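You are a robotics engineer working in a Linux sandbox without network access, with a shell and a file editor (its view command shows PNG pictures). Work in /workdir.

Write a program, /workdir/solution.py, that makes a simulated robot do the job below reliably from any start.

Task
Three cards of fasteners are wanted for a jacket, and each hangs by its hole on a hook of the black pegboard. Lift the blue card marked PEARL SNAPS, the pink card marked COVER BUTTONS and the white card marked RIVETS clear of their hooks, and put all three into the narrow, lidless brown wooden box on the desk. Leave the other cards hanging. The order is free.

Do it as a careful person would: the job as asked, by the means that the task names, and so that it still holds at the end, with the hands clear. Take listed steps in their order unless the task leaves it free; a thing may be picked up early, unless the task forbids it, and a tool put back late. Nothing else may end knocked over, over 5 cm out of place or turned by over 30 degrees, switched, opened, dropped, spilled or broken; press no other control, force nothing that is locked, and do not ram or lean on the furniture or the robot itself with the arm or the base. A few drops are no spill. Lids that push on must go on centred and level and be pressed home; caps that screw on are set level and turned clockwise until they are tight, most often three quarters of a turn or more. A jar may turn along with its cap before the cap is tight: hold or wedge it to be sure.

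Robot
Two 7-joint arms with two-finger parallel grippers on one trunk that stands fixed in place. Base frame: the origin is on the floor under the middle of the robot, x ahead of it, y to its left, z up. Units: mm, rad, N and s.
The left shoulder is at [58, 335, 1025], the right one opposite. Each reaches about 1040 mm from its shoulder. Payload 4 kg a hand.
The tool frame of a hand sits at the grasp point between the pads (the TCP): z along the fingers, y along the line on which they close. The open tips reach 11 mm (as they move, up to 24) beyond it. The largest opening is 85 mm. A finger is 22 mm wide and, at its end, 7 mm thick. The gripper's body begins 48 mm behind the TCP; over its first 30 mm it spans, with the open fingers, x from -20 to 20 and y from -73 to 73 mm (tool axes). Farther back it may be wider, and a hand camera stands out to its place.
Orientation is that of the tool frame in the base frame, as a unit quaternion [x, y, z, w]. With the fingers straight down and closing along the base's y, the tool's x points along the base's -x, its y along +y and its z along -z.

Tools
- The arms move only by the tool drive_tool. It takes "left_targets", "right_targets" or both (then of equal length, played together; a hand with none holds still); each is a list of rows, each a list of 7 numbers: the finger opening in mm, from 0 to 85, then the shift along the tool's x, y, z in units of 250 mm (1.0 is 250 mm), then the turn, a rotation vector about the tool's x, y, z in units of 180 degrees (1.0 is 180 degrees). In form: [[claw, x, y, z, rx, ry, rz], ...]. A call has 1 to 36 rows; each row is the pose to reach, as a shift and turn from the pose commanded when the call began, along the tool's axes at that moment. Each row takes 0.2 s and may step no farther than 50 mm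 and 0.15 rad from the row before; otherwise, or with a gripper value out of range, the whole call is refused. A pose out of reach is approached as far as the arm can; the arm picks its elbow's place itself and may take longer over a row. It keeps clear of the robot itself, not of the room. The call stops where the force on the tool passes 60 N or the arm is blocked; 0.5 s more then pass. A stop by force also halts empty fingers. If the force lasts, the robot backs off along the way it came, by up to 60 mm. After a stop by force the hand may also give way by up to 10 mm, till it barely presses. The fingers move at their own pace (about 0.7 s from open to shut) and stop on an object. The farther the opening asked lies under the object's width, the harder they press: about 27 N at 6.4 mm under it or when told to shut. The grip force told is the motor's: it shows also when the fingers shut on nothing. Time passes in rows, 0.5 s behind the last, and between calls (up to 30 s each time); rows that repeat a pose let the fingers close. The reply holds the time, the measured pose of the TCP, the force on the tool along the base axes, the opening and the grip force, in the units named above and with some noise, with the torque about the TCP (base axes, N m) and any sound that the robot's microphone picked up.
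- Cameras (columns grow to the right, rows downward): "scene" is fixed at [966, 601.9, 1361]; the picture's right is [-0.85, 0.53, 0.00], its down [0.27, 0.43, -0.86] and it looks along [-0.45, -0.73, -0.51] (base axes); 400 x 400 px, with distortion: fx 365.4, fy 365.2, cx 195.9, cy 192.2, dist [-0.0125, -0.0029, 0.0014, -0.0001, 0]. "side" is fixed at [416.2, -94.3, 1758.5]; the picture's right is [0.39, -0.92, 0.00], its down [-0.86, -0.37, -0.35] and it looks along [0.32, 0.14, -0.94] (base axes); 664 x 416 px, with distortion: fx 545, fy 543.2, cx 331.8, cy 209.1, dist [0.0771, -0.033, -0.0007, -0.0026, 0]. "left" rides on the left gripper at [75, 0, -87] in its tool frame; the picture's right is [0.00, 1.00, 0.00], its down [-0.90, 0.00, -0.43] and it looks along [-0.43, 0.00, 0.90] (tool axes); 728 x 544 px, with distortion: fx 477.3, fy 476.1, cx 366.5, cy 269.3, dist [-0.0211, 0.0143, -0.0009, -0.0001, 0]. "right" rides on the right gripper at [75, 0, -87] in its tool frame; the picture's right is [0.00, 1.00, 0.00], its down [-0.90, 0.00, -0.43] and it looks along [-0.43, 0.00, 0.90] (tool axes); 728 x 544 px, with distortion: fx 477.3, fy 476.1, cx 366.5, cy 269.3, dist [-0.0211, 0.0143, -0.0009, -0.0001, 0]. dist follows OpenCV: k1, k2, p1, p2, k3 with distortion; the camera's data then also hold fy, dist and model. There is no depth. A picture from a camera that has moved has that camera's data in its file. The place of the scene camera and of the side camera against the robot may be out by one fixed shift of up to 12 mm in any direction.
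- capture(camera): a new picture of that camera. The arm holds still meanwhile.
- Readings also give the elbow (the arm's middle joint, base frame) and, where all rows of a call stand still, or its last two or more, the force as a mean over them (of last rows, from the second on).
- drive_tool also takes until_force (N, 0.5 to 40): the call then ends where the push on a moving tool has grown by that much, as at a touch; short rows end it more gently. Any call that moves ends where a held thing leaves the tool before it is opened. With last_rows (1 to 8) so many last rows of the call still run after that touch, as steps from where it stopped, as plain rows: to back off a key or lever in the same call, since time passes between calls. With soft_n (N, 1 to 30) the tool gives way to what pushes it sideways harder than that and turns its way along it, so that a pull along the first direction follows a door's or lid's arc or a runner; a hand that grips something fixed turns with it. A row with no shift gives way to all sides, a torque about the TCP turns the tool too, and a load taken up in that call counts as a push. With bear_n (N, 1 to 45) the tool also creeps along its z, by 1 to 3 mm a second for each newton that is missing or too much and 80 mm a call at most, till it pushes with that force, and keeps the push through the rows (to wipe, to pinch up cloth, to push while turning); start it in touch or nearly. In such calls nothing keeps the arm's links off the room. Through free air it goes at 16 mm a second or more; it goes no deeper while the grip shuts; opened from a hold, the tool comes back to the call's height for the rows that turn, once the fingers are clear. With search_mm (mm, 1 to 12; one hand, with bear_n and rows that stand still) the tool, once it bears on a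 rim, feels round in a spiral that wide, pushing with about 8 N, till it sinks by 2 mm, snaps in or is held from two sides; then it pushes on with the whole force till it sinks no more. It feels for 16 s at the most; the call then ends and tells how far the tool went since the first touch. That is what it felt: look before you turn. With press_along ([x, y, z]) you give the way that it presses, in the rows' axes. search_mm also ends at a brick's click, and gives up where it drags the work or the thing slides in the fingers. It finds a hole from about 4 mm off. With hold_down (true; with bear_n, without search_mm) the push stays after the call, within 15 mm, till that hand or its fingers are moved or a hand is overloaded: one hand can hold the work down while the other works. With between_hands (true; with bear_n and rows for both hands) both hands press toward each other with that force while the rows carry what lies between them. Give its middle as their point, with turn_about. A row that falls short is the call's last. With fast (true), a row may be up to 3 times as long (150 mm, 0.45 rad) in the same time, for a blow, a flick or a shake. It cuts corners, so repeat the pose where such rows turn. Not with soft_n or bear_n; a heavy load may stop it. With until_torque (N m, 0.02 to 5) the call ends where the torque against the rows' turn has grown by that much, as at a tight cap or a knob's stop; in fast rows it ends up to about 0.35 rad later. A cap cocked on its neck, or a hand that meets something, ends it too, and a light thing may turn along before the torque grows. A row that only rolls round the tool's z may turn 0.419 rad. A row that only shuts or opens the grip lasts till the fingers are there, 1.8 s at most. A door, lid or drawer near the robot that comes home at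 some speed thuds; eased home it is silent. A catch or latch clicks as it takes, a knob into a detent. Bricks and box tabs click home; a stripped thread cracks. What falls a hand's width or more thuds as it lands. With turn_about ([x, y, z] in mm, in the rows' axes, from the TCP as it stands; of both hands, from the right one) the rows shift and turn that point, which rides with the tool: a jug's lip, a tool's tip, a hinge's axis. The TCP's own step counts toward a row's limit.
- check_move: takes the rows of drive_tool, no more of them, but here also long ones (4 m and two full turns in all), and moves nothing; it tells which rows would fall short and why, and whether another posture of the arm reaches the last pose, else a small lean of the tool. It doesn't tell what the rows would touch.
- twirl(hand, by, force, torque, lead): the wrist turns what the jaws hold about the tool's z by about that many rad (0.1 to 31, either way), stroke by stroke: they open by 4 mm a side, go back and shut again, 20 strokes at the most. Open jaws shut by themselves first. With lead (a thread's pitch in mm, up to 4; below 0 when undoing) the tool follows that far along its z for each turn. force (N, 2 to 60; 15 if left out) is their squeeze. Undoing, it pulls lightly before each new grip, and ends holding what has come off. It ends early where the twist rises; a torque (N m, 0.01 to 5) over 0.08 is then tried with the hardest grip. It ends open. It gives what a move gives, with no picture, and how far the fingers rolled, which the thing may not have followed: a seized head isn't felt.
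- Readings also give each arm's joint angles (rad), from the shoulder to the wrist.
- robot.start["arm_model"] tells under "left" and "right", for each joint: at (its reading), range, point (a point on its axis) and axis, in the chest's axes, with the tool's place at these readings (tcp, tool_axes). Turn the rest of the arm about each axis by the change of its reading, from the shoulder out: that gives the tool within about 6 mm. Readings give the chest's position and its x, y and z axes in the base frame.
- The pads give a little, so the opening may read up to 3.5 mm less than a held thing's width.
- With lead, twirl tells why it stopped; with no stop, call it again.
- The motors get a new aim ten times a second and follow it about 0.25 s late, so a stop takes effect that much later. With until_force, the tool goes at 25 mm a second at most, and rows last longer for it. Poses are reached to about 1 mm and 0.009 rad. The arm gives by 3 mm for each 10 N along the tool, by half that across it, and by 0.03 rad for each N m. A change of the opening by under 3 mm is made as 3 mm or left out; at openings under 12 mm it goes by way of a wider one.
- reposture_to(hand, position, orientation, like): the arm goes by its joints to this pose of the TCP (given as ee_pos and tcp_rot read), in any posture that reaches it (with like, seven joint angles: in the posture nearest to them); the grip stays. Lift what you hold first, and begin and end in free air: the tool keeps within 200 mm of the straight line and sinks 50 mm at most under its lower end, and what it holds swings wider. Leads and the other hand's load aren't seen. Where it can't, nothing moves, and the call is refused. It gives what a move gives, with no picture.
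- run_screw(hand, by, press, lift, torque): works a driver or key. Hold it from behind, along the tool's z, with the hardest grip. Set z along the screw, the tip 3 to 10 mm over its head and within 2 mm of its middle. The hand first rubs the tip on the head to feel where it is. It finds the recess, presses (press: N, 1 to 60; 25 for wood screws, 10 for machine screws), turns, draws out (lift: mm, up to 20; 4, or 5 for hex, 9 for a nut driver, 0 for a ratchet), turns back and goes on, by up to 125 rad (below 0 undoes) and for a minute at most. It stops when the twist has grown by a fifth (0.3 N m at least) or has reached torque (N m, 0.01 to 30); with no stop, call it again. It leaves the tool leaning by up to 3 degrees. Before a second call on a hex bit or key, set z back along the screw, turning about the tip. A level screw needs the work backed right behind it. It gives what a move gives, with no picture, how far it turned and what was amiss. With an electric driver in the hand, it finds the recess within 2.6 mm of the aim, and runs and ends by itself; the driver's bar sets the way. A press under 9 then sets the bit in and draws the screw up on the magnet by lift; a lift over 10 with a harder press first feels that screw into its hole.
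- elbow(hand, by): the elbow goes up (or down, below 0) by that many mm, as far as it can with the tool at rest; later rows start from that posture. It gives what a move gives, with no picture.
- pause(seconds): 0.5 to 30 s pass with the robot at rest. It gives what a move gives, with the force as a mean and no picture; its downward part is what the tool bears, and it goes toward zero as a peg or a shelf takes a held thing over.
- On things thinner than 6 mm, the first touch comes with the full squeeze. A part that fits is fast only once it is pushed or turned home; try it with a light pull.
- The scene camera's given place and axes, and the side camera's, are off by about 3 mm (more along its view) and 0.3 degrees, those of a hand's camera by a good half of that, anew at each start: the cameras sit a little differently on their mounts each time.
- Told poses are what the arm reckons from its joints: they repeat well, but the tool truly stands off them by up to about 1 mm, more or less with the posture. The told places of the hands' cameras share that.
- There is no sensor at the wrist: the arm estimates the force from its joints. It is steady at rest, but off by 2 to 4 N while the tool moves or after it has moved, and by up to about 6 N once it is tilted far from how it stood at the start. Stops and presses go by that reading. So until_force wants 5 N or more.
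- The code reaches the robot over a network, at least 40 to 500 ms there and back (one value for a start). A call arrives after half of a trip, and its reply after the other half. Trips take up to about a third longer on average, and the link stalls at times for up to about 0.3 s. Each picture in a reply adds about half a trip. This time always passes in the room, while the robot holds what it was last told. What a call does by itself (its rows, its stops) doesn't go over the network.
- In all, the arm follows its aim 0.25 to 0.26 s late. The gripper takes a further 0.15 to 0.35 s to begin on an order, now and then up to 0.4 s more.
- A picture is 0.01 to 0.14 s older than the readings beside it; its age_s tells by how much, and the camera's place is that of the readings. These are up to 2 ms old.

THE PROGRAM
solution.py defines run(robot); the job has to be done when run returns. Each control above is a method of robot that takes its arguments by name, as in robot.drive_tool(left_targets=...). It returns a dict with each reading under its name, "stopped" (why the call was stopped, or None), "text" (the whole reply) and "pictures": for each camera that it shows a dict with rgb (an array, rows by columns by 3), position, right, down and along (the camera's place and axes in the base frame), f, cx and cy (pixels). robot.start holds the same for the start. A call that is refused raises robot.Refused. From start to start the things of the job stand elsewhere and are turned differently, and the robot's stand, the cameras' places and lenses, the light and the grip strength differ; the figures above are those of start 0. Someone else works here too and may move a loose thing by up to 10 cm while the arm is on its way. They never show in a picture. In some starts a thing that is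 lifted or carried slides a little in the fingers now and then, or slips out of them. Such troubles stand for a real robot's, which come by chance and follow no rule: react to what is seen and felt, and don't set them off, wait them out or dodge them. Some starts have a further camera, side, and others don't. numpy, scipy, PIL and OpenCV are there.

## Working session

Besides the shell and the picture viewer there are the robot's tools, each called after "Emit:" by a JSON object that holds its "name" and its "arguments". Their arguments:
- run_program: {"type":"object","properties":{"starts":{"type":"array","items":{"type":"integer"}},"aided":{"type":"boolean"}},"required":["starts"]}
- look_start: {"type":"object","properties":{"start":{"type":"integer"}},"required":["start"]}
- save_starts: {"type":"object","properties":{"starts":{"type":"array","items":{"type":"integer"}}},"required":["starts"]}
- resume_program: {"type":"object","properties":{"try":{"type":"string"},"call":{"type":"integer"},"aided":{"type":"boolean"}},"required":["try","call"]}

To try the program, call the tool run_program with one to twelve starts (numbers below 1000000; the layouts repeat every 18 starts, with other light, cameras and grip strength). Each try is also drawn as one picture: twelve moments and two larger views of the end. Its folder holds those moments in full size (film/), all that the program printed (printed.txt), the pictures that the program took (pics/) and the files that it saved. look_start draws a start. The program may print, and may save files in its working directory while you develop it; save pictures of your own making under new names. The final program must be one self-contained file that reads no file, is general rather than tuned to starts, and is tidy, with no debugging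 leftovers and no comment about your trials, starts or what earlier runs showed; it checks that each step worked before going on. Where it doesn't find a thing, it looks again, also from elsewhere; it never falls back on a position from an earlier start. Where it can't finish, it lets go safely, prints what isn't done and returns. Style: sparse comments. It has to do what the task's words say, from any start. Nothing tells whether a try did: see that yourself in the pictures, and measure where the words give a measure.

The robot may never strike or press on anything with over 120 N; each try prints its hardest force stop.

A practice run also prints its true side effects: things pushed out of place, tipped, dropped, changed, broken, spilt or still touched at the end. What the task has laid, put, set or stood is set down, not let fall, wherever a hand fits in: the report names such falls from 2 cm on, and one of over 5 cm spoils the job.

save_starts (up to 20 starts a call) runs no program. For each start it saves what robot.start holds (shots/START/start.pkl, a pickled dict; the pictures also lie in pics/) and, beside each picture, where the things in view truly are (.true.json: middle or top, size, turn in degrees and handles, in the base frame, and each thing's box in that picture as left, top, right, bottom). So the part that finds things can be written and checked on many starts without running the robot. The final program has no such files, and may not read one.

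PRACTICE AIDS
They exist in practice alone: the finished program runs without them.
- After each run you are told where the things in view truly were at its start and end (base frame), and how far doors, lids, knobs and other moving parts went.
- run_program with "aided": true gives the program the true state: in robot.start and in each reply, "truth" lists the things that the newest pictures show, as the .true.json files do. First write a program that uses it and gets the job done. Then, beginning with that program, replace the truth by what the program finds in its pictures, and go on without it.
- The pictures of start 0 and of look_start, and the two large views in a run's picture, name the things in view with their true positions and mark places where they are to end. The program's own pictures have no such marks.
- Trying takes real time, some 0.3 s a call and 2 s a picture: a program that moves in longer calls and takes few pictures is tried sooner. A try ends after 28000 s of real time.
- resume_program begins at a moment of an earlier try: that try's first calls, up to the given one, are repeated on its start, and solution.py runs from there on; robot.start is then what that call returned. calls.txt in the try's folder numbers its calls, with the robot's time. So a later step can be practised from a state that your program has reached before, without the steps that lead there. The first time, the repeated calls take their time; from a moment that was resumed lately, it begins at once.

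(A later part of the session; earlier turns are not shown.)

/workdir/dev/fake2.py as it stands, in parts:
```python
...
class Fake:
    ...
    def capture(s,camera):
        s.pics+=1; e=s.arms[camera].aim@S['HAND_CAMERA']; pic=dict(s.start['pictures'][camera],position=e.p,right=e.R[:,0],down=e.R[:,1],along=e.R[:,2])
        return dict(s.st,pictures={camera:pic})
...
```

```bash
cd /workdir && cat src/f_job.py
```

```text
# ---------------------------------------------------------------- taking a card

GRIP_BELOW = 24.0       # a card is pinched at its right edge, this far below its middle
GRIP_DEPTH = 25.0
PITCH_DEG = 32.0


def slanted(R, slant_deg):
    """Tool axes that point down and to the left into a board with axes R, and that way's level part."""
    right, _, out = R.T
    slant, pitch = math.radians(slant_deg), math.radians(PITCH_DEG)
    way = -right * math.cos(slant) - out * math.sin(slant)
    return axes(way * math.cos(pitch) - UP * math.sin(pitch), -UP), way


class Pinch:
    """One finger slips behind a card's edge; the closing fingers then swing the card round on its hook."""

    def __init__(self, board, card, slant_deg):
        out = board.R[:, 2]
        depth = board.to_local(card.p)[2]
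        rim = card.to_world([CARD[0], -GRIP_BELOW, -0.8])

        def opened(deg, overlap, behind):
            R, way = slanted(board.R, deg)
            front = R[:, 1] * np.sign(R[:, 1] @ out)
            return Pose(rim + front * (42.5 - behind) + way * overlap - R[:, 2] * tip_reach(85), R)

        overlap = np.clip((board.to_local(rim)[2] - 15.7) / math.sin(math.radians(slant_deg)), 10, 20)
        self.approach = [opened(slant_deg + 8, -25, 6), opened(slant_deg + 6, 5, 6), opened(slant_deg, overlap, 2)]
        self.standoff = self.approach[0].shifted(board.R @ [-30, 10, 75])

        R, self.way = slanted(board.R, slant_deg - 3)
        self.depth = max(depth + 2, CARD[0] * abs(self.way @ out) + 5)
        swung = Pose(card.p + out * (self.depth - depth), axes(np.cross(UP, self.way), -self.way))
        self.shut = Pose(swung.to_world([CARD[0] - GRIP_DEPTH, -GRIP_BELOW, 0]) - R[:, 2] * tip_reach(3), R)
        self.held = self.shut.inverse() @ swung

    def closing(self, rows):
        parts = np.linspace(0, 1, rows + 1)[1:]
        return [self.approach[-1].blend(self.shut, t) for t in parts], list(85 - 76 * parts)

    def room(self, blocks):
        path, gaps = self.closing(5)
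        return min(clearance(carried(hand_balls(gap), pose), blocks)
                   for pose, gap in zip(self.approach + path, [85] * 3 + gaps))


# ---------------------------------------------------------------- laying a card

@dataclass
class Laying:
    """The card goes in on a long edge, its foot by one wall, and is left to lean on the other."""

    way: int
    side: int
    lean_deg: float
    tilt_deg: float
    along: float

    def card(self, box, level):
        ahead, wall = self.way * box.R[:, 0], self.side * box.R[:, 1]
        R = turn(np.cross(UP, wall), self.lean_deg) @ turn(wall, self.tilt_deg) @ axes(np.cross(UP, ahead), UP)
        foot = (CARD * [[-1, -1, 0], [-1, 1, 0]]) @ R.T
        height = WALL - BOX[2] + level - foot[:, 2].min()
        return Pose(box.p + ahead * self.along + UP * height - wall * (28 + (foot @ wall).min()), R)

    def poses(self, box, level, held):
        """The tool's poses over the box and in it."""
        down = self.card(box, level) @ held.inverse()
        return down.shifted(UP * (90 - level) + 10 * self.side * box.R[:, 1]), down


def box_walls(box):
    x, y, z = BOX
    return [block(box, s * np.array(a), s * np.array(b)) for s in (-1, 1)
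            for a, b in (([-x, y - WALL, -z], [x, y, z]), ([x - WALL, -y, -z], [x, y, z]))]


# ---------------------------------------------------------------- the job

class Job:
    def __init__(self, robot):
        self.robot = robot
        self.hand, self.watcher = Arm(robot, "right"), Arm(robot, "left")
        self.board = None       # x to the right, y up, z out; its origin level with the top row of hooks
        self.boxes = []         # the poses in which the box has stood
        self.watched = None     # the watcher's view when the box was last measured
        self.tint = None        # of the box's inside at that time
        self.false_alarms = 0   # how often in a row the box, measured again, had not moved
        self.places = {}        # where each wanted card was last seen hanging
        self.laid = []
        self.lean = None        # the way that the cards in the box lean
        for arm in (self.hand, self.watcher):
            if arm.side in robot.start["pictures"] and arm.gap > 84.5:
                arm.mount_errors.append(mount_error(robot.start["pictures"][arm.side], arm.pose))

    @property
    def box(self):
        return self.boxes[-1]

    def look(self, arm):
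        reply = self.robot.capture(camera=arm.side)
        note_truth(self, reply)  # DEBUG
        picture = reply["pictures"][arm.side]
        if arm.gap > 84.5 and len(arm.mount_errors) < 3:
            arm.mount_errors.append(mount_error(picture, arm.pose))
        error = np.median(arm.mount_errors or [np.zeros(3)], axis=0)
        return View(picture, arm.pose.R @ error).hide(self.hand.body()).hide(self.watcher.body())

    def held_card(self):
        """Balls that cover the card in the fingers, if there is one."""
        if self.hand.held is None:
            return np.empty((0, 4))
        balls = np.vstack([beads([x, -CARD[1], 0], [x, CARD[1], 0], 7) for x in np.linspace(-CARD[0], CARD[0], 9)])
        return carried(balls, self.hand.pose @ self.hand.held)

    def fixtures(self, depth=48.0):
        """The pegboard with cards this far out, its hooks and the trays over them."""
        reaches = [(-2000, 1000, depth), (-5, 6, HOOK_LENGTH + 1), (-ROW_PITCH - 5, -ROW_PITCH + 6, HOOK_LENGTH + 1),
                   (46, 225, 85)]
        return [block(self.board, [-2000, low, -500], [2000, high, out]) for low, high, out in reaches]

    def surroundings(self):
        return self.fixtures() + [block(self.watcher.pose, [-60, -75, -330], [105, 75, 15])]

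    def ways(self, goal):
        """What the hand must avoid on its way to goal, and places that it may go by."""
        hand, out = self.hand, self.board.R[:, 2]
        desk = block(Pose(np.zeros(3), np.eye(3)), [-2000, -2000, 0], [2000, 2000, DESK_HEIGHT + 2 * BOX[2]])
        middle = (hand.aim.p + goal.p) / 2
        near, far = hand.shoulder + [220, 0, 125], hand.shoulder + [420, 235, 60]
        hubs = [[middle + 100 * out], [middle + 100 * UP], [middle + 170 * out + 80 * UP], [near], [far], [near, far]]
        return self.surroundings() + [desk], hubs

    def reaches(self, goal):
        return self.hand.route(goal, *self.ways(goal)) is not None

    def go(self, goal):
        if not self.hand.travel(goal, *self.ways(goal)):
            raise Trouble("the hand did not get where it should")

    def look_from(self, pose):
        self.go(pose)
        return self.look(self.hand)

    # ---- finding things

    def survey(self):
        """Finds the pegboard with the watcher, draws the hand back from it, and finds the box."""
        watcher = self.watcher
        watcher.move(watcher.aim.shifted(UP * max(0.0, DESK_HEIGHT + 430 - watcher.aim.p[2])))
        for yaw, eye in itertools.product((-68, -40, -90, -10), ([480, 35, 265], [400, -100, 300])):
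            eye = watcher.shoulder + eye
            if not watcher.travel(aiming(eye, eye + turn(UP, yaw) @ [1, 0, -0.93], UP), [], []):
                continue
            view = self.look(watcher)
            cards = find_cards(view)
            if len(cards) >= 3:
                break
        else:
            raise Trouble("the pegboard was not found")
        R = upright(np.median([card.R[:, 2] for card in cards], axis=0))
        top = max(cards, key=lambda card: card.p[2])
        depth = np.mean([(card.p - top.p) @ R[:, 2] for card in cards]) - 42
        self.board = Pose(top.p + R @ [0, HOLE_UP - 4, depth], R)
        self.places = {title_of(view, card, 0.3): card for card in cards}
        trace("survey", len(cards), list(self.places), self.board.p, R[:, 2])  # DEBUG

        hand = self.hand
        short = 220 - self.board.to_local(hand.aim.p)[2]
        if not hand.move(hand.aim.shifted(R[:, 2] * max(0.0, short)), gap=85):
            raise Trouble("the hand could not back away from the pegboard")
        ray = view.eye.R[:, 2]
        ahead = Pose(view.eye.p + ray * (DESK_HEIGHT + BOX[2] - view.eye.p[2]) / ray[2], np.eye(3))
        box, score = find_box(view, ahead, 280)
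        trace("box guess", box.p, score)  # DEBUG
        self.measure_box(box if score > 0.4 else ahead, likely=score > 0.4)

    def look_down(self, spot, rise):
        """The watcher's view of a spot on the desk, and the hand's from above and past a held card."""
        out, back = self.board.R[:, 2], unit((self.hand.shoulder - spot) * [1, 1, 0])
        eye = spot + 120 * back + rise * UP
        eye += out * max(0.0, 190 - self.board.to_local(eye)[2])
        aside = np.cross(UP, back) * math.copysign(0 if self.hand.held is None else 120, np.cross(back, UP) @ out)
        self.go(aiming(eye, spot + 50 * back + aside, -back))
        post = aiming((self.watcher.aim @ HAND_CAMERA).p, spot + 70 * UP, UP)
        if self.watcher.aim.apart(post)[1] > 0.12:
            self.watcher.travel(post, [], [])
        return [self.look(arm).hide(self.held_card()) for arm in (self.watcher, self.hand)]

    def measure_box(self, near, likely=True):
        """Looks for the box from above, at near if that is likely and then around it, till two looks agree."""
        looks = [(near, True)] * int(likely) + [(near.shifted(self.board.R[:, 0] * x), False) for x in (0, 180, -150)]
        for _ in range(9):
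            if not looks:
                break
            guess, close = looks.pop(0)
            try:
                watched, view = self.look_down(guess.p, 360 if close else 480)
            except Trouble:
                continue
            box, score = find_box(view, guess, 130 if close else 240)
            trace("box", close, box.p, score, box_error(self, box))  # DEBUG
            agreed = close and box_moved(box, guess) < 25
            if agreed and score > 0.5:
                stood = self.boxes and box_moved(box, self.box) < 20 and box_unmoved(self.watched, watched, self.box)
                if not stood:
                    self.boxes.append(box)
                self.watched, self.tint = watched, tint_inside(view, self.box)
                return
            if not agreed and score > 0.42:
                looks.insert(0, (box, True))
        raise Trouble("the wooden box was not found")

    def face(self, title):
        """Looks along the pegboard till the card is read; gives that view, the card and all cards in it."""
        known = [card.p for name, card in self.places.items() if name] or [self.board.to_world([0, -HOLE_UP, 40])]
        spots = [np.mean(known, axis=0) + self.board.R @ [HOOK_PITCH * i, -ROW_PITCH * row, 0]
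                 for row in (0, 0.5) for i in (1, 0, 2.5, -1.5)]
        tried = 0
        while spots:
            own = title in self.places and tried < 2
            spot = self.places[title].p + self.board.R @ [-40 * tried, 0, 0] if own else spots.pop(0)
            tried += own
            try:
                view = self.look_from(aiming(spot + self.board.R @ [60, 10, 290], spot + 40 * UP, -UP))
            except Trouble:
                continue
            cards = find_cards(view)
            read = {title_of(view, card, 0.5): card for card in cards}
            trace("face", title, len(cards), list(read))  # DEBUG
            self.places.update(read)
            if title in read and abs((read[title].p - spot) @ self.board.R[:, 0]) < 70:
                return view, read[title], cards
        raise Trouble("it was not found on the pegboard")

    def measure(self, title):
        """Measures the card and the board behind it from two sides; gives the card and its neighbours."""
        front, card, cards = self.face(title)
        others = [other for other in cards if other is not card]
        R = slanted(self.board.R, 58)[0] @ HAND_CAMERA.R
        slant = self.look_from(Pose(card.p - 235 * R[:, 2], R) @ HAND_CAMERA.inverse())
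        card = fit_hanging([slant, front], card, (2, 1.5, 1, 0.5, 0.25))
        if min(support(view, card_outline, card, 0.25)[0] for view in (front, slant)) < 0.75:
            raise Trouble("two looks at the card did not agree")
        plane = board_behind([front, slant], card, self.board.R)
        trace("card", card.p, rotvec(self.board.R.T @ card.R) * 57.3, plane and plane.to_local(card.p), plane and plane.R[:, 2], card_error(self, card, plane))  # DEBUG
        if plane is not None:
            self.board = Pose(plane.p + UP * (self.board.p[2] - plane.p[2]), plane.R)
        if abs(card.p[2] + HOLE_UP - self.board.p[2]) < 20:
            self.board.p[2] = card.p[2] + HOLE_UP
        return card, others

    # ---- taking a card

    def plan_pinch(self, card, others):
        """The flattest slant that keeps the hand off the board and off the other cards."""
        blocks = self.fixtures(0.0)[::3] + [block(other, -CARD - 1, CARD + 1) for other in others]
        hook = self.board.to_local(card.p)[0]
        blocks += [block(self.board, [hook + x - 2, y - 3, 0], [hook + x + 2, y + 5, HOOK_LENGTH])
                   for x in (0, HOOK_PITCH) for y in (0, -ROW_PITCH)]
        pinches = [Pinch(self.board, card, deg) for deg in range(38, 58, 2)]
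        rooms = [min(pinch.room(blocks), 5.5) for pinch in pinches]
        trace("pinch", 38 + 2 * np.argmax(rooms), np.array(rooms))  # DEBUG
        if max(rooms) < 0:
            raise Trouble("there is no room for the fingers beside it")
        return pinches[int(np.argmax(rooms))]

    def fetch(self, title):
        """Pinches the card and draws it off its hook; if that fails, leaves it hanging."""
        hand = self.hand
        hand.fingers(85)
        pinch = self.plan_pinch(*self.measure(title))
        self.go(pinch.standoff)
        if not (hand.move(pinch.approach[0], mm=20) and hand.move(*pinch.approach[1:], mm=8, rad=0.04)):
            hand.move(pinch.approach[0], pinch.standoff, mm=10)
            raise Trouble("the fingers met something beside it")
        path, gaps = pinch.closing(18)
        if hand.play(path + path[-1:], gaps + gaps[-1:]) and hand.fingers(0) and hand.holds():
            out, start = self.board.R[:, 2], hand.aim
            free = start.shifted(out * (HOOK_LENGTH + 13 - pinch.depth) + 3.5 * UP)
            if hand.move(start.shifted(3 * out + 1.5 * UP), free, mm=4) and hand.holds():
                hand.held = pinch.held
                hand.move(free.shifted(self.board.R @ [-30, 0, 58]), mm=30)
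                return
            hand.move(start, mm=4, until_force=10)
        hand.fingers(14)
        clear = hand.aim.shifted(-45 * pinch.way)
        hand.move(clear, clear.shifted(70 * self.board.R[:, 2]), mm=8)
        raise Trouble("it did not come off its hook")

    # ---- laying a card

    def level(self, laying):
        """How high over the box's floor the card's foot is let go."""
        crossing = self.lean is not None and laying.side * self.box.R[:, 1] @ self.lean < 0
        return 4 + 3.5 * len(self.laid) + 28 * crossing

    def poses(self, laying):
        return laying.poses(self.box, self.level(laying), self.hand.held)

    def clutter(self):
        """Where other things may stand on the desk: beyond the box, as seen from the pegboard."""
        begin = self.board.to_local(self.box.p)[2] + np.abs(self.board.R[:, 2] @ self.box.R) @ BOX + 15
        return [block(self.board, [-2000, -2000, begin], [2000, DESK_HEIGHT + 140 - self.board.p[2], 2000])]

    def cost(self, laying):
        """Low for a steep, level card let go near the floor, with room for the hand and the joints."""
        hand, (above, down) = self.hand, self.poses(laying)
        slack, room = np.min(list(hand.rehearse([above, down], self.surroundings())), axis=0)
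        balls = carried(hand_balls(12), down)
        inner, outer = clearance(balls, box_walls(self.box)), clearance(balls, self.clutter())
        if slack < 0.05 or room < 5 or inner < 3:
            return math.inf
        awkward = laying.lean_deg + 0.22 * laying.tilt_deg ** 2 + 0.4 * abs(laying.along) + 2 * self.level(laying)
        tight = 60 * max(0, 0.4 - slack) + max(0, 25 - room) + 2 * max(0, 7 - inner) + 0.5 * max(0, 10 - outer)
        return awkward + tight + 3 * hand.aim.apart(above)[1]

    def come_over_box(self, shunned=()):
        """Brings the card over the box in the best way that the arm can reach, and gives that way."""
        options = itertools.product((1, -1), (1, -1), (20, 26, 32), (0, -7, 7, -14, 14), (0, -12, 12))
        layings = [Laying(*option) for option in options]
        costs = [self.cost(laying) + 30 * shunned.count(laying) for laying in layings]
        for i in np.argsort(costs)[:12]:
            above = self.poses(layings[i])[0]
            if math.isfinite(costs[i]) and self.reaches(above):
                trace("laying", layings[i], costs[i])  # DEBUG
                self.go(above)
                return layings[i]
        raise Trouble("the hand can't reach into the box")

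    def box_stands(self, view):
        """Whether the watcher's view shows the box where it was, unless it has twice been wrong about that."""
        return self.false_alarms > 1 or box_unmoved(self.watched, view.hide(self.held_card()), self.box)

    def watch(self):
        """The watcher sees how the card sits in the fingers, and whether the box still stands where it did."""
        hand = self.hand
        if not hand.holds():
            raise Trouble("it slipped out of the fingers")
        view = self.look(self.watcher)
        card = hand.pose @ hand.held
        if abs(card.R[:, 2] @ unit(card.p - view.eye.p)) > 0.35:
            held = fit_held(view, hand.pose, hand.held)
            trace("held", held and held.p, held and rotvec(hand.held.R.T @ held.R) * 57.3, held_error(self, held))  # DEBUG
            hand.held = held or hand.held
        return self.box_stands(view)

    def lower(self, laying):
        """Lowers the card and lets it go; if it is stopped short or the box has moved, lifts it again."""
        hand, (above, down) = self.hand, self.poses(laying)
        hand.move(above, down.blend(above, 0.12), down, mm=5, until_force=8)
        if hand.holds() and (hand.pose.p[2] - down.p[2] > 12 or not self.box_stands(self.look(self.watcher))):
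            hand.move(above, mm=12)
            return False
        self.lean = laying.side * self.box.R[:, 1]
        self.let_go()
        return True

    def let_go(self):
        hand = self.hand
        upward = (hand.aim @ hand.held).R[:, 0]
        hand.held = None
        hand.fingers(12)
        hand.move(hand.aim.shifted(35 * upward), mm=4)
        hand.move(hand.aim.shifted(25 * upward + 60 * UP), mm=25)

    def lay(self):
        """Shows the card to the watcher and lays it in the box, which is measured again if in doubt."""
        out = max(0.0, 190 - self.board.to_local(self.box.p)[2])
        self.go(Pose(self.box.p + self.board.R @ [10, 235, out], slanted(self.board.R, 45)[0]))
        self.false_alarms = 0
        stands, shunned = self.watch(), []
        for _ in range(5):
            if not stands:
                before = self.box
                self.measure_box(before)
                self.false_alarms += 1
                if box_moved(before, self.box) > 10:
                    self.false_alarms, shunned = 0, []
            laying = self.come_over_box(shunned)
            stands = self.watch()
            if stands:
                if self.lower(laying):
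                    return
                shunned.append(laying)
                stands = False
        raise Trouble("it did not go into the box")

    def set_down(self):
        """Gives a card up where the box stands or stood, which is clear of other things."""
        for box in self.boxes[::-1]:
            self.boxes.append(box)
            try:
                laying = self.come_over_box()
            except Trouble:
                continue
            self.hand.move(self.poses(laying)[1], mm=5, until_force=8)
            self.let_go()
            return
        raise Trouble("there is no place to set the card down")

    def bring(self, title):
        """Takes one card to the box, till it is seen lying there."""
        hand, tint = self.hand, self.tint
        for _ in range(4):
            try:
                if hand.held is None:
                    self.fetch(title)
                self.lay()
                trouble = "it was let go, but is not seen in the box"
            except (Trouble, self.robot.Refused) as error:
                trace("bring trouble", error)  # DEBUG
                trouble = error
                if hand.held is None or hand.holds():
                    continue
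            hand.held = None
            hand.fingers(85)
            self.measure_box(self.box)
            trace("inside", title, tint, self.tint)  # DEBUG
            if np.linalg.norm(self.tint - tint) > 0.1:
                self.laid.append(title)
                return
        print(f"{title}: {trouble}")
        if hand.held is not None:
            self.set_down()

    def work(self):
        self.survey()
        for title in WANTED:
            self.bring(title)


def run(robot):
    job = Job(robot)
    try:
        job.work()
    except (Trouble, robot.Refused) as error:
        print(f"Stopped: {error}")
    missing = [title for title in WANTED if title not in job.laid]
    print(f"Not in the box: {', '.join(missing)}" if missing else "All three cards are in the box.")
```

```bash
cd /workdir && cat src/a_head.py src/b_robot.py
```

```text
"""Takes three cards off a pegboard by their faces and lays them in a wooden box.

The right hand does the work. The left hand holds its camera over the desk and watches.
Units are mm and rad; names that end in _deg, and arguments of turn(), are degrees.
"""
import itertools
import math
from dataclasses import dataclass

import cv2
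import numpy as np
from scipy.optimize import least_squares
from scipy.spatial.transform import Rotation

WANTED = {"PEARL SNAPS": "blue", "COVER BUTTONS": "pink", "RIVETS": "white"}

CARD = np.array([37.5, 65.0, 1.5])      # half sizes: across, up, through
HOLE_UP = 50.0                          # from a card's middle to the hook it hangs on
HOOK_LENGTH, HOOK_PITCH, ROW_PITCH = 60.0, 140.0, 160.0
BOX = np.array([95.0, 42.5, 33.5])      # half sizes
WALL = 8.0
DESK_HEIGHT = 760.0
UP = np.array([0.0, 0.0, 1.0])


class Trouble(Exception):
    """A step did not work."""


# ---------------------------------------------------------------- geometry

def unit(v):
    v = np.asarray(v, float)
    return v / np.linalg.norm(v)


def turn(axis, deg):
    return Rotation.from_rotvec(unit(axis) * math.radians(deg)).as_matrix()


def rotvec(R):
    return Rotation.from_matrix(R).as_rotvec()


def axes(z, x_hint):
    z = unit(z)
    x = unit(x_hint - z * np.dot(x_hint, z))
    return np.column_stack([x, np.cross(z, x), z])


def wrap(a):
    return (a + math.pi) % (2 * math.pi) - math.pi


@dataclass
class Pose:
    p: np.ndarray
    R: np.ndarray

    def __matmul__(self, other):
        return Pose(self.p + self.R @ other.p, self.R @ other.R)

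    def inverse(self):
        return Pose(-self.R.T @ self.p, self.R.T)

    def shifted(self, by):
        return Pose(self.p + by, self.R)

    def to_world(self, points):
        return np.asarray(points, float) @ self.R.T + self.p

    def to_local(self, points):
        return (np.asarray(points, float) - self.p) @ self.R

    def blend(self, other, t):
        part = Rotation.from_rotvec(rotvec(self.R.T @ other.R) * t).as_matrix()
        return Pose(self.p + (other.p - self.p) * t, self.R @ part)

    def apart(self, other):
        return np.linalg.norm(other.p - self.p), np.linalg.norm(rotvec(self.R.T @ other.R))


def steps(start, poses, mm, rad):
    out = []
    for pose in poses:
        far, angle = start.apart(pose)
        n = max(1, math.ceil(far / mm), math.ceil(angle / rad))
        out += [start.blend(pose, i / n) for i in range(1, n + 1)]
        start = pose
    return out


HAND_CAMERA = Pose(np.array([75.0, 0.0, -87.0]), axes([-0.431, 0, 0.9025], np.array([0.0, 1, 0])))


def aiming(eye, target, top):
    """The tool pose that puts its camera at eye, facing target, with top upward in the picture."""
    along = unit(np.asarray(target, float) - eye)
    return Pose(np.asarray(eye, float), axes(along, np.cross(along, top))) @ HAND_CAMERA.inverse()


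# ---------------------------------------------------------------- the robot

def tip_reach(gap):
    """How far the finger tips stand beyond the TCP at this opening."""
    return math.sqrt(57.5 ** 2 - (gap / 2 - 5.7) ** 2) - 32.9


def beads(a, b, radius, step=8.0):
    a, b = np.array(a, float), np.array(b, float)
    n = int(np.linalg.norm(b - a) / step) + 2
    return np.column_stack([np.linspace(a, b, n), np.full(n, radius)])


def hand_balls(gap):
    """The gripper, its camera and the wrist as balls (x, y, z, radius) in the tool frame."""
    h, tip, t = gap / 2, tip_reach(gap), gap / 85
    knuckle = (55.5 + 6.6 * math.sin(t * math.pi / 2), -64 - 24 * t)
    parts = [beads([0, -20, -72], [0, 20, -72], 20), beads([0, 0, -118], [0, 0, -310], 39, 16),
             beads([81, 0, -99], [81, 0, -100], 21), beads([40, 0, -122], [70, 0, -105], 7)]
    for s in (-1, 1):
        for x in (-7.5, 7.5):
            joint, outer = [x, s * (h + 25), tip - 50], [x, s * knuckle[0], knuckle[1]]
            parts += [beads([x, s * (h + 3.5), tip - 3.5], [x, s * (h + 3.5), tip - 34], 3.6, 6),
                      beads([x, s * (h + 8.5), tip - 10], [x, s * (h + 8.5), tip - 34], 3.6, 6),
                      beads([x, s * (h + 7.5), tip - 41], joint, 7, 6), beads(joint, outer, 7, 6),
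                      beads(outer, [x, s * 31, -86], 8),
                      beads([1.75 * x, s * (h + 7.5), tip - 44], [1.75 * x, s * 13, -77], 6.5)]
        parts += [beads([-43, 7 * s, -90], [-43, 7 * s, -110], 15),
                  beads([58 + 10 * s, -35, -151], [58 + 10 * s, 35, -151], 15, 14)]
    return np.vstack(parts)


def card_balls(pose):
    corners = CARD * [[-1, -1, 0], [1, -1, 0], [1, 1, 0], [-1, 1, 0]]
    return carried(np.vstack([beads(corners[i - 1], corners[i], 1.5, 12) for i in range(4)]), pose)


def carried(balls, pose):
    return np.column_stack([pose.to_world(balls[:, :3]), balls[:, 3]])


def block(frame, corner, opposite):
    a, b = np.array(corner, float), np.array(opposite, float)
    return Pose(frame.to_world((a + b) / 2), frame.R), np.abs(b - a) / 2


def clearance(balls, blocks):
    least = 500.0
    for pose, half in blocks:
        d = np.abs(pose.to_local(balls[:, :3])) - half
        far = np.linalg.norm(np.maximum(d, 0), axis=1) + np.minimum(d.max(axis=1), 0)
        least = min(least, (far - balls[:, 3]).min())
    return least


class Arm:
    """One arm: its readings, its postures and its moves."""

    SWIVEL = 0.25   # the elbow's lean from straight up, outward

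    def __init__(self, robot, side):
        self.robot, self.side = robot, side
        start = robot.start
        model = start["arm_model"][side]
        points = np.array(model["point"]) + start["chest position"]
        self.shoulder = np.array([points[0][0], points[0][1], points[1][2]])
        self.upper = np.linalg.norm(points[3] - points[1])
        self.fore = np.linalg.norm(points[5] - points[3])
        self.wrist = np.linalg.norm(np.array(model["tcp"]) - model["point"][5])
        self.limits = np.array(model["range"])
        self.mirror = 1 if side == "left" else -1
        self.held = None        # a pinched card's pose in the tool frame
        self.mount_errors = []
        self.read(start)
        self.aim, self.opening = self.pose, min(85.0, self.gap)

    def read(self, reply):
        def value(name):
            return np.array(reply[f"{self.side}_{name}"], float)
        self.pose = Pose(value("ee_pos"), Rotation.from_quat(value("tcp_rot")).as_matrix())
        self.gap, self.grip = float(value("finger_gap")), float(value("finger_force"))
        self.joints, self.elbow = value("joint angles"), value("elbow")
        self.force = value("ft_force")  # DEBUG

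    def posture(self, pose, swivel):
        """Joint angles, elbow and wrist for a tool pose, or None out of reach."""
        wrist = pose.p - self.wrist * pose.R[:, 2]
        far = np.linalg.norm(wrist - self.shoulder)
        if not self.upper - self.fore + 5 < far < self.upper + self.fore - 5:
            return None
        ring = axes(wrist - self.shoulder, UP)
        along = (self.upper ** 2 - self.fore ** 2 + far ** 2) / (2 * far)
        out = math.sqrt(self.upper ** 2 - along ** 2)
        arm = ring @ [out * math.cos(swivel), -self.mirror * out * math.sin(swivel), along]
        elbow, R, angles = self.shoulder + arm, np.eye(3), []
        for link in (arm, wrist - elbow, pose.R[:, 2]):
            x, y, z = R.T @ unit(link)
            pair = [math.atan2(y, x), math.acos(min(1.0, max(-1.0, z)))]
            if not angles and x < 0:
                pair = [wrap(pair[0] + math.pi), -pair[1]]
            R = R @ Rotation.from_euler("ZY", pair).as_matrix()
            angles += pair
        x, y, _ = -R.T @ pose.R[:, 0]
        m = self.mirror
        return np.array(angles + [math.atan2(y, x)]) * [-m, 1, m, 1, m, 1, m], elbow, wrist

    def swivel(self):
        ring = axes(self.pose.p - self.wrist * self.pose.R[:, 2] - self.shoulder, UP)
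        x, y, _ = (self.elbow - self.shoulder) @ ring
        return math.atan2(-self.mirror * y, x)

    def slack(self, joints):
        """How far the joints are from their ends, and the elbow and the wrist from straight."""
        room = np.minimum(joints - self.limits[:, 0], self.limits[:, 1] - joints)
        return min(room.min(), joints[3] - 0.3, joints[5] - 0.1)

    def rehearse(self, path, blocks, joints=None):
        """The joint slack and the clearance at each pose of a path."""
        hand = hand_balls(self.opening)
        if self.held is not None:
            hand = np.vstack([hand, card_balls(self.held)])
        for pose in path:
            found = self.posture(pose, self.SWIVEL)
            if found is None:
                yield -1.0, -100.0
                continue
            angles, elbow, wrist = found
            if joints is not None:
                angles[[4, 6]] = (joints + wrap(angles - joints))[[4, 6]]
            joints = angles
            balls = [carried(hand, pose), beads(self.shoulder, elbow, 60, 50), beads(elbow, wrist, 55, 50)]
            yield self.slack(joints), clearance(np.vstack(balls), blocks)

    def rows(self, path, gaps):
        back = self.aim.inverse()
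        moves = [back @ pose for pose in path]
        return [[float(gap), *map(float, m.p / 250), *map(float, rotvec(m.R) / math.pi)]
                for m, gap in zip(moves, gaps)]

    def play(self, path, gaps, **options):
        """Drives through the rows; False if the arm was stopped or fell short."""
        while path:
            n = 1
            while n < min(36, len(path)) and self.aim.apart(path[n])[1] < 2.8:
                n += 1
            reply = self.robot.drive_tool(**{f"{self.side}_targets": self.rows(path[:n], gaps[:n])}, **options)
            self.read(reply)
            self.aim, self.opening = path[n - 1], gaps[n - 1]
            far, angle = self.pose.apart(self.aim)
            trace(self.side, reply["t"], self.pose.p, "off %.1f %.3f" % (far, angle), self.joints, "sw %.2f" % self.swivel(), self.force, self.gap, self.grip, reply["stopped"] or "")  # DEBUG
            if reply["stopped"] or "out of reach" in reply["text"] or far > 8 or angle > 0.08:
                trace(reply["text"].splitlines()[-1])  # DEBUG
                self.aim = self.pose
                return False
            path, gaps = path[n:], gaps[n:]
        return True

    def move(self, *poses, mm=40.0, rad=0.13, gap=None, settle=0, **options):
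        path = steps(self.aim, poses, mm, rad)
        path += path[-1:] * settle
        return self.play(path, [self.opening if gap is None else gap] * len(path), **options)

    def fingers(self, gap):
        return self.move(self.aim, gap=gap)

    def routes(self, goal, hubs):
        """Paths to goal: straight or by way of hubs, with the tool rolled either way round."""
        start = self.aim
        quat = Rotation.from_matrix(start.R.T @ goal.R).as_quat()
        roll = math.degrees(wrap(2 * math.atan2(quat[2], quat[3])))
        ways = [([], 0, 1)] + [(via, *span) for via in hubs for span in ((0, 1), (0.3, 1), (0, 0.7))]
        for spin in (roll, roll - math.copysign(360, roll)):
            tilted = Pose(start.p, goal.R @ turn(UP, -spin))
            for via, begin, end in ways:
                corners = np.array([start.p, *via, goal.p])
                legs = np.cumsum([0.0, *(np.linalg.norm(np.diff(corners, axis=0), axis=1) + 1e-3)])
                angle = math.hypot(math.radians(spin), start.apart(tilted)[1]) / (end - begin)
                path = []
                for t in np.linspace(0, 1, math.ceil(max(legs[-1] / 45, angle / 0.135)) + 1)[1:]:
                    s = min(1.0, max(0.0, (t - begin) / (end - begin)))
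                    p = np.array([np.interp(t * legs[-1], legs, c) for c in corners.T])
                    path.append(Pose(p, start.blend(tilted, s).R @ turn(UP, spin * s)))
                yield steps(start, path, 48, 0.145)

    def route(self, goal, blocks, hubs):
        """The shortest path to goal that the joints allow and that keeps clear of blocks."""
        (slack0, room0), = self.rehearse([self.aim], blocks)
        (slack1, room1), = self.rehearse([goal], blocks)
        if slack1 < 0.02 or room1 < 4:
            return None
        need_slack = min(0.15, slack0 - 0.05, slack1 - 0.05)
        for path in sorted(self.routes(goal, hubs), key=len):
            for pose, (slack, room) in zip(path, self.rehearse(path, blocks, self.joints)):
                need_room = min(30, room0 - 3 + 0.1 * pose.apart(self.aim)[0], room1 - 3 + 0.1 * pose.apart(goal)[0])
                if slack < need_slack or room < need_room:
                    break
            else:
                return path
        return None

    def travel(self, goal, blocks, hubs):
        """Goes to goal in short legs, and after each raises the elbow if it has swung outward."""
        path = self.route(goal, blocks, hubs)
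        if path is None:
            return False
        for leg in np.array_split(path, math.ceil(len(path) / 8)):
            if not self.play(list(leg), [self.opening] * len(leg)):
                return False
            if blocks and self.swivel() > self.SWIVEL:
                self.read(self.robot.elbow(hand=self.side, by=100))
                trace("elbow", self.side, self.swivel(), self.pose.apart(self.aim))  # DEBUG
        far, angle = self.pose.apart(goal)
        if far > 2 or angle > 0.02:
            self.aim = self.pose
            return self.move(goal)
        return True

    def holds(self):
        return 1.2 < self.gap < 7 and self.grip > 8

    def body(self):
        """The hand and the forearm as balls, where they are now."""
        wrist = self.pose.p - self.wrist * self.pose.R[:, 2]
        return np.vstack([carried(hand_balls(min(85.0, self.gap)), self.pose), beads(self.elbow, wrist, 55, 25)])
```

View /workdir/runs/021_start1000/pics/040_left.png

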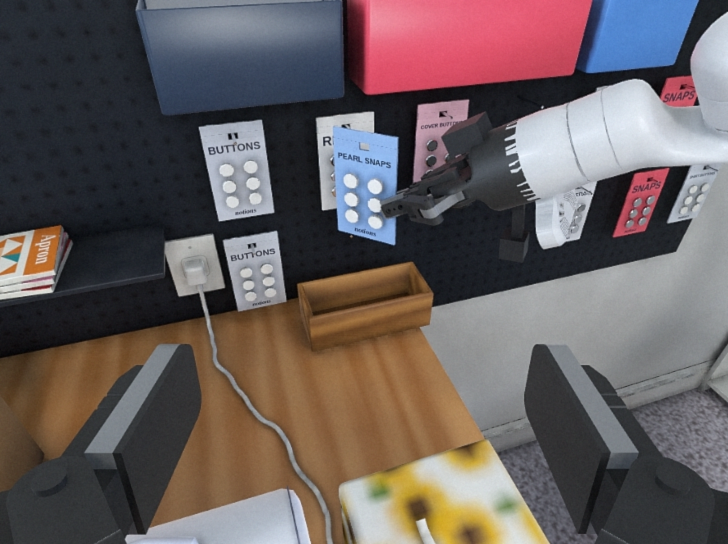

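View /workdir/runs/021_start1000/pics/047_left.png

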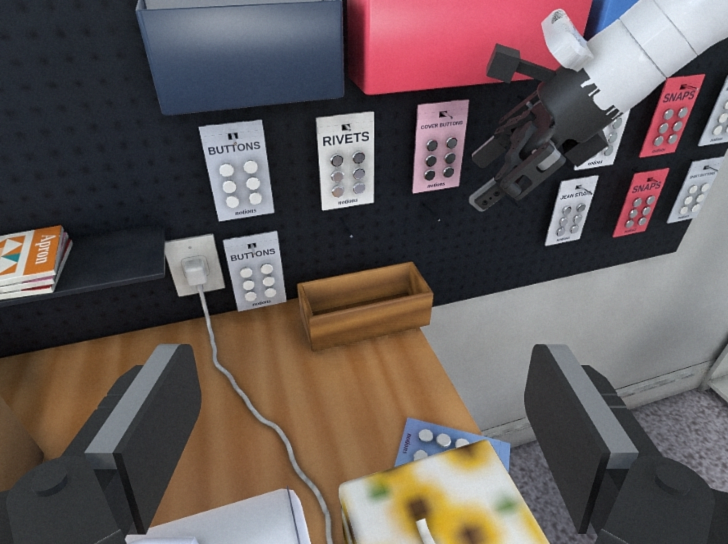

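```bash
cd /workdir && cat > solution.py <<'EOF'
def run(robot):
    print(robot.start["text"])
    print(robot.start.get("stopped"))
    print(list(robot.start.keys()))
    r = robot.pause(seconds=1)
    print(r["text"])
    robot.capture(camera="left")
    robot.capture(camera="right")
    robot.capture(camera="scene")
    robot.capture(camera="side")
EOF
cat src/c_see.py
```

```text
# ---------------------------------------------------------------- pictures

class View:
    """A picture with its camera. Colours are in hundreds of levels, and NaN where nothing is seen."""

    def __init__(self, picture, shift=0.0):
        self.rgb = np.asarray(picture["rgb"], np.uint8)
        self.eye = Pose(np.array(picture["position"], float) + shift,
                        np.column_stack([picture["right"], picture["down"], picture["along"]]).astype(float))
        self.focal = np.array([picture["f"], picture.get("fy", picture["f"])], float)
        self.centre = np.array([picture["cx"], picture["cy"]], float)
        self.dist = np.array(picture.get("dist", np.zeros(5)), float)
        self.hidden = np.zeros(self.rgb.shape[:2], np.uint8)
        self.image = cv2.GaussianBlur(self.rgb / np.float32(100), (0, 0), 0.7)

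    def hide(self, balls):
        """Masks what these balls cover."""
        local = self.eye.to_local(balls[:, :3])
        seen = (local[:, 2] > balls[:, 3] + 25) & (np.abs(local[:, :2]).max(axis=1) < 1.5 * local[:, 2])
        for (x, y), r in zip(self.project(balls[seen, :3]), (balls[seen, 3] + 1.5) * self.focal[0] / local[seen, 2]):
            cv2.circle(self.hidden, (int(x), int(y)), int(r) + 2, 1, -1)
        self.image[self.hidden > 0] = np.nan
        return self

    def project(self, points):
        local = self.eye.to_local(points)
        flat = np.clip(local[..., :2] / np.maximum(local[..., 2:], 1), -1.6, 1.6)
        x, y = flat[..., 0], flat[..., 1]
        k1, k2, p1, p2, k3 = self.dist
        r = np.minimum(x * x + y * y, 1.2)
        grow = 1 + r * (k1 + r * (k2 + r * k3))
        bent = [x * grow + 2 * p1 * x * y + p2 * (r + 2 * x * x), y * grow + p1 * (r + 2 * y * y) + 2 * p2 * x * y]
        return np.stack(bent, axis=-1) * self.focal + self.centre

    def ray(self, pixel):
        return unit(self.eye.R @ [*((pixel - self.centre) / self.focal), 1.0])

    def pixel_size(self, point):
        return self.eye.to_local(point)[2] / self.focal[0]

    def sample(self, points):
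        grid = self.project(points).reshape(len(points), -1, 2).astype(np.float32)
        return cv2.remap(self.image, grid, None, cv2.INTER_LINEAR, borderValue=(math.nan,) * 3).reshape(points.shape)

    def flatten(self, plane, half, step):
        """What lies in the x-y plane of a pose; columns run along its x and rows along its y."""
        x, y = np.meshgrid(*(np.arange(-round(h / step), round(h / step) + 1) * step for h in half))
        return self.sample(plane.to_world(np.dstack([x, y, 0 * x])))


def edge(a, b, across, pieces, sign=0):
    """An edge as short pieces: (points, the way across, +1 if that way is darker or 0 if unknown)."""
    points = np.linspace(a, b, 5 * pieces).reshape(pieces, 5, 3)
    return [(piece, np.array(across, float), sign) for piece in points]


def edge_strength(view, edges, places, turns, blur):
    """For each placing of the edges, how sharp a step the picture shows at each piece."""
    points, across, signs = (np.array(part) for part in zip(*edges))
    reach = max(blur, 0.8 * view.pixel_size(places[0] + turns[0] @ points.mean(axis=(0, 1))))
    sides = np.array([points + k * reach * across[:, None] for k in (-1, 1, -2.5, 2.5)])
    world = (sides.reshape(-1, 3) @ turns.transpose(0, 2, 1) + places[:, None]).reshape(-1, *sides.shape)
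    colours = view.sample(world)
    step = (colours[:, 0] - colours[:, 1] - 0.3 * (colours[:, 2] - colours[:, 3])).mean(axis=2)
    return np.where(signs, np.maximum(step.mean(axis=2), 0), np.sqrt((step ** 2).mean(axis=2)))


def fit(views, outline, pose, moves, sizes, knee=0.6):
    """Shifts and turns a pose until its outline lies on the edges in the views.

    outline(eye) lists the edges seen from eye, in the thing's own axes. Each of moves is a shift and a
    turn (base axes) that displaces the outline by about 1 mm; sizes are the search steps, coarse to fine.
    Edges much stronger than knee all count alike.
    """
    span = {1: 12, 2: 8, 3: 3, 4: 2}[len(moves)]
    grid = np.array(sorted(itertools.product(range(-span, span + 1), repeat=len(moves)), key=np.linalg.norm))
    for size in sizes:
        tries = size * grid @ np.array(moves, float)
        places, turns = pose.p + tries[:, :3], Rotation.from_rotvec(tries[:, 3:]).as_matrix() @ pose.R
        score = 0
        for view in views:
            strength = edge_strength(view, outline(pose.to_local(view.eye.p)), places, turns, 0.7 * size)
            strength = np.where(np.isnan(strength), strength[0], strength)[:, ~np.isnan(strength[0])]
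            score += (strength / (strength + knee)).sum(axis=1)
        best = int(np.argmax(score))
        pose = Pose(places[best], turns[best])
    return pose


def support(view, outline, pose, least):
    """The share of the outline's visible pieces that show a step of at least this strength, and their number."""
    strength = edge_strength(view, outline(pose.to_local(view.eye.p)), pose.p[None], pose.R[None], 1.2)[0]
    seen = strength[~np.isnan(strength)]
    return (seen > least).sum() / max(1, len(seen)), len(seen)


def likeness(views, plane, half, step, darker=math.inf):
    """How alike two views show the fine pattern of a plane, up to 1; only of its parts darker than that."""
    grains = []
    for view in views:
        grey = view.flatten(plane, half, step).mean(axis=2)
        level = np.log(grey + 0.1)
        grain = cv2.GaussianBlur(level, (5, 5), 1) - cv2.GaussianBlur(level, (13, 13), 3)
        unfit = cv2.dilate((~(grey < darker)).astype(np.uint8), np.ones((13, 13), np.uint8))
        grains.append(np.where(unfit, np.nan, np.clip(grain, -0.06, 0.06)))
    both = ~np.isnan(grains[0] + grains[1])
    return np.corrcoef(grains[0][both], grains[1][both])[0, 1] if both.mean() > 0.05 and both.sum() > 250 else -1.0


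def shift(direction):
    return [*direction, 0, 0, 0]


def spin(axis, radius):
    return [0, 0, 0, *(np.asarray(axis) / radius)]
```

Emit:
{"name": "resume_program", "arguments": {"try": "021_start1000", "call": 32}}

```text
start 1000: the program ran to its end; ended at 67 s after 5 calls; force stops 0; side effects: none; picture: runs/022_start1000/film.png
truly, at the start (base frame, mm): notions card middle [642.0, -360.0, 1011.0], turned -135.0 degrees; carved oak box middle [788.0, -125.0, 793.0], turned 45.0 degrees; notions card middle [736.0, -255.0, 1011.0], turned -135.0 degrees; notions card middle [829.0, -150.0, 1012.0], turned -135.0 degrees; notions card middle [345.0, -657.0, 1011.0], turned -135.0 degrees; notions card middle [439.0, -552.0, 1011.0], turned -135.0 degrees; notions card middle [340.0, -651.0, 851.0], turned -135.0 degrees; sewing machine handwheel middle [594.0, 282.0, 950.0], turned to 0.0 degrees (shut 0.0, open 360.0); notions card middle [433.0, -546.0, 852.0], turned -135.0 degrees; sewing box lid middle [481.0, 255.0, 872.0], turned to -0.0 degrees (shut 0.0, open 100.0); paint bottle middle [517.0, -467.0, 1189.0], turned -124.0 degrees; notions card middle [532.0, -447.0, 1012.0], turned -135.0 degrees; paint bottle middle [549.0, -436.0, 1195.0], turned -131.0 degrees; sunflower sewing box middle [481.0, 255.0, 810.0], turned 135.0 degrees; paint bottle middle [581.0, -404.0, 1187.0], turned -125.0 degrees; notions card middle [543.0, -459.0, 851.0], turned -135.0 degrees
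truly, at the end (base frame, mm): notions card middle [585.0, 39.0, 761.0], turned 100.0 degrees; carved oak box middle [788.0, -125.0, 793.0], turned 45.0 degrees; notions card middle [736.0, -255.0, 1011.0], turned -135.0 degrees; notions card middle [829.0, -150.0, 1012.0], turned -135.0 degrees; sewing machine handwheel middle [594.0, 282.0, 950.0], turned to 0.0 degrees (shut 0.0, open 360.0); paint bottle middle [800.0, -185.0, 1183.0], turned -154.0 degrees; paint bottle middle [768.0, -216.0, 1183.0], turned -122.0 degrees; sewing box lid middle [481.0, 255.0, 872.0], turned to -0.0 degrees (shut 0.0, open 100.0); paint bottle middle [736.0, -248.0, 1183.0], turned -139.0 degrees; notions card middle [939.0, -63.0, 1011.0], turned -135.0 degrees; paint bottle middle [704.0, -280.0, 1186.0], turned -143.0 degrees; sewing machine stitch dial middle [585.0, 398.0, 860.0], turned to 0.0 degrees (shut 0.0, open 120.0); sewing machine cord middle [823.0, 103.0, 769.0]; sewing machine middle [739.0, 428.0, 898.0], turned -135.0 degrees; paint bottle middle [672.0, -312.0, 1186.0], turned -131.0 degrees; sunflower sewing box middle [481.0, 255.0, 810.0], turned 135.0 degrees
truly, parts that move: sewing machine handwheel turns from 0 (shut) to 360 (open) degrees: 0 at the start, 0 to 0 on the way, 0 at the end; sewing box lid turns from 0 (shut) to 100 (open) degrees: -0 at the start, -0 to -0 on the way, -0 at the end; sewing machine stitch dial turns from 0 (shut) to 120 (open) degrees: 0 at the start, 0 to 0 on the way, 0 at the end
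t: 63.5
left_ee_pos: [571.4, 303.8, 1198.0]
left_tcp_rot: [0.666, -0.406, 0.532, 0.328]
left_ft_force: [-1.0, -0.4, 2.0]
left_ft_torque: [-0.03, 0.3, 0.21]
left_finger_gap: 85.2
left_finger_force: 0.1
left_joint angles: [-0.735, 0.424, -0.225, 1.635, -1.265, 1.48, 2.035]
left_elbow: [184.0, 448.9, 1408.9]
right_ee_pos: [631.0, 35.3, 1060.4]
right_tcp_rot: [0.334, 0.841, 0.158, 0.395]
right_ft_force: [1.1, -2.0, -1.9]
right_ft_torque: [-0.26, 0.08, 0.01]
right_finger_gap: 0.0
right_finger_force: 17.0
right_joint angles: [0.599, 0.552, -0.372, 1.475, 1.213, 0.881, 0.812]
right_elbow: [243.9, -211.0, 1384.1]
right joints allow a turn about the tool's z of: [5.411, -2.269]
chest position: [0.1, -0.1, 1024.9]
chest axes: [[1.0, 0.0, 0.0], [0.0, 1.0, 0.0], [0.0, 0.0, 1.0]]
heard: thud
stopped in row 6 (right hand): the held thing left the tool; the commanded pose is now the measured one
stopped in row 6 (right hand): the held thing left the tool; the commanded pose is now the measured one
['stopped', 'text', 't', 'left_ee_pos', 'left_tcp_rot', 'left_ft_force', 'left_ft_torque', 'left_finger_gap', 'left_finger_force', 'left_joint angles', 'left_elbow', 'right_ee_pos', 'right_tcp_rot', 'right_ft_force', 'right_ft_torque', 'right_finger_gap', 'right_finger_force', 'right_joint angles', 'right_elbow', "right joints allow a turn about the tool's z of", 'chest position', 'chest axes', 'heard', 'stopped in row 6 (right hand)', 'pictures', 'arm_model']
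t: 65.2
left_ee_pos: [571.5, 303.6, 1198.0]
left_tcp_rot: [0.666, -0.407, 0.532, 0.328]
left_ft_force: [-0.9, -0.5, 1.8]
left_mean force: [-0.93, -0.33, 1.86]
left_ft_torque: [-0.05, 0.27, 0.22]
left_finger_gap: 85.2
left_finger_force: 0.0
left_joint angles: [-0.735, 0.424, -0.225, 1.635, -1.267, 1.48, 2.035]
left_elbow: [184.0, 448.9, 1408.9]
right_ee_pos: [631.0, 35.2, 1060.4]
right_tcp_rot: [0.335, 0.841, 0.158, 0.395]
right_ft_force: [0.9, -2.7, -2.6]
right_mean force: [0.9, -2.71, -2.54]
right_ft_torque: [-0.22, 0.06, 0.17]
right_finger_gap: 0.0
right_finger_force: 16.8
right_joint angles: [0.599, 0.552, -0.372, 1.475, 1.211, 0.881, 0.813]
right_elbow: [243.9, -211.0, 1384.1]
chest position: [0.1, -0.1, 1024.9]
chest axes: [[1.0, 0.0, 0.0], [0.0, 1.0, 0.0], [0.0, 0.0, 1.0]]
```

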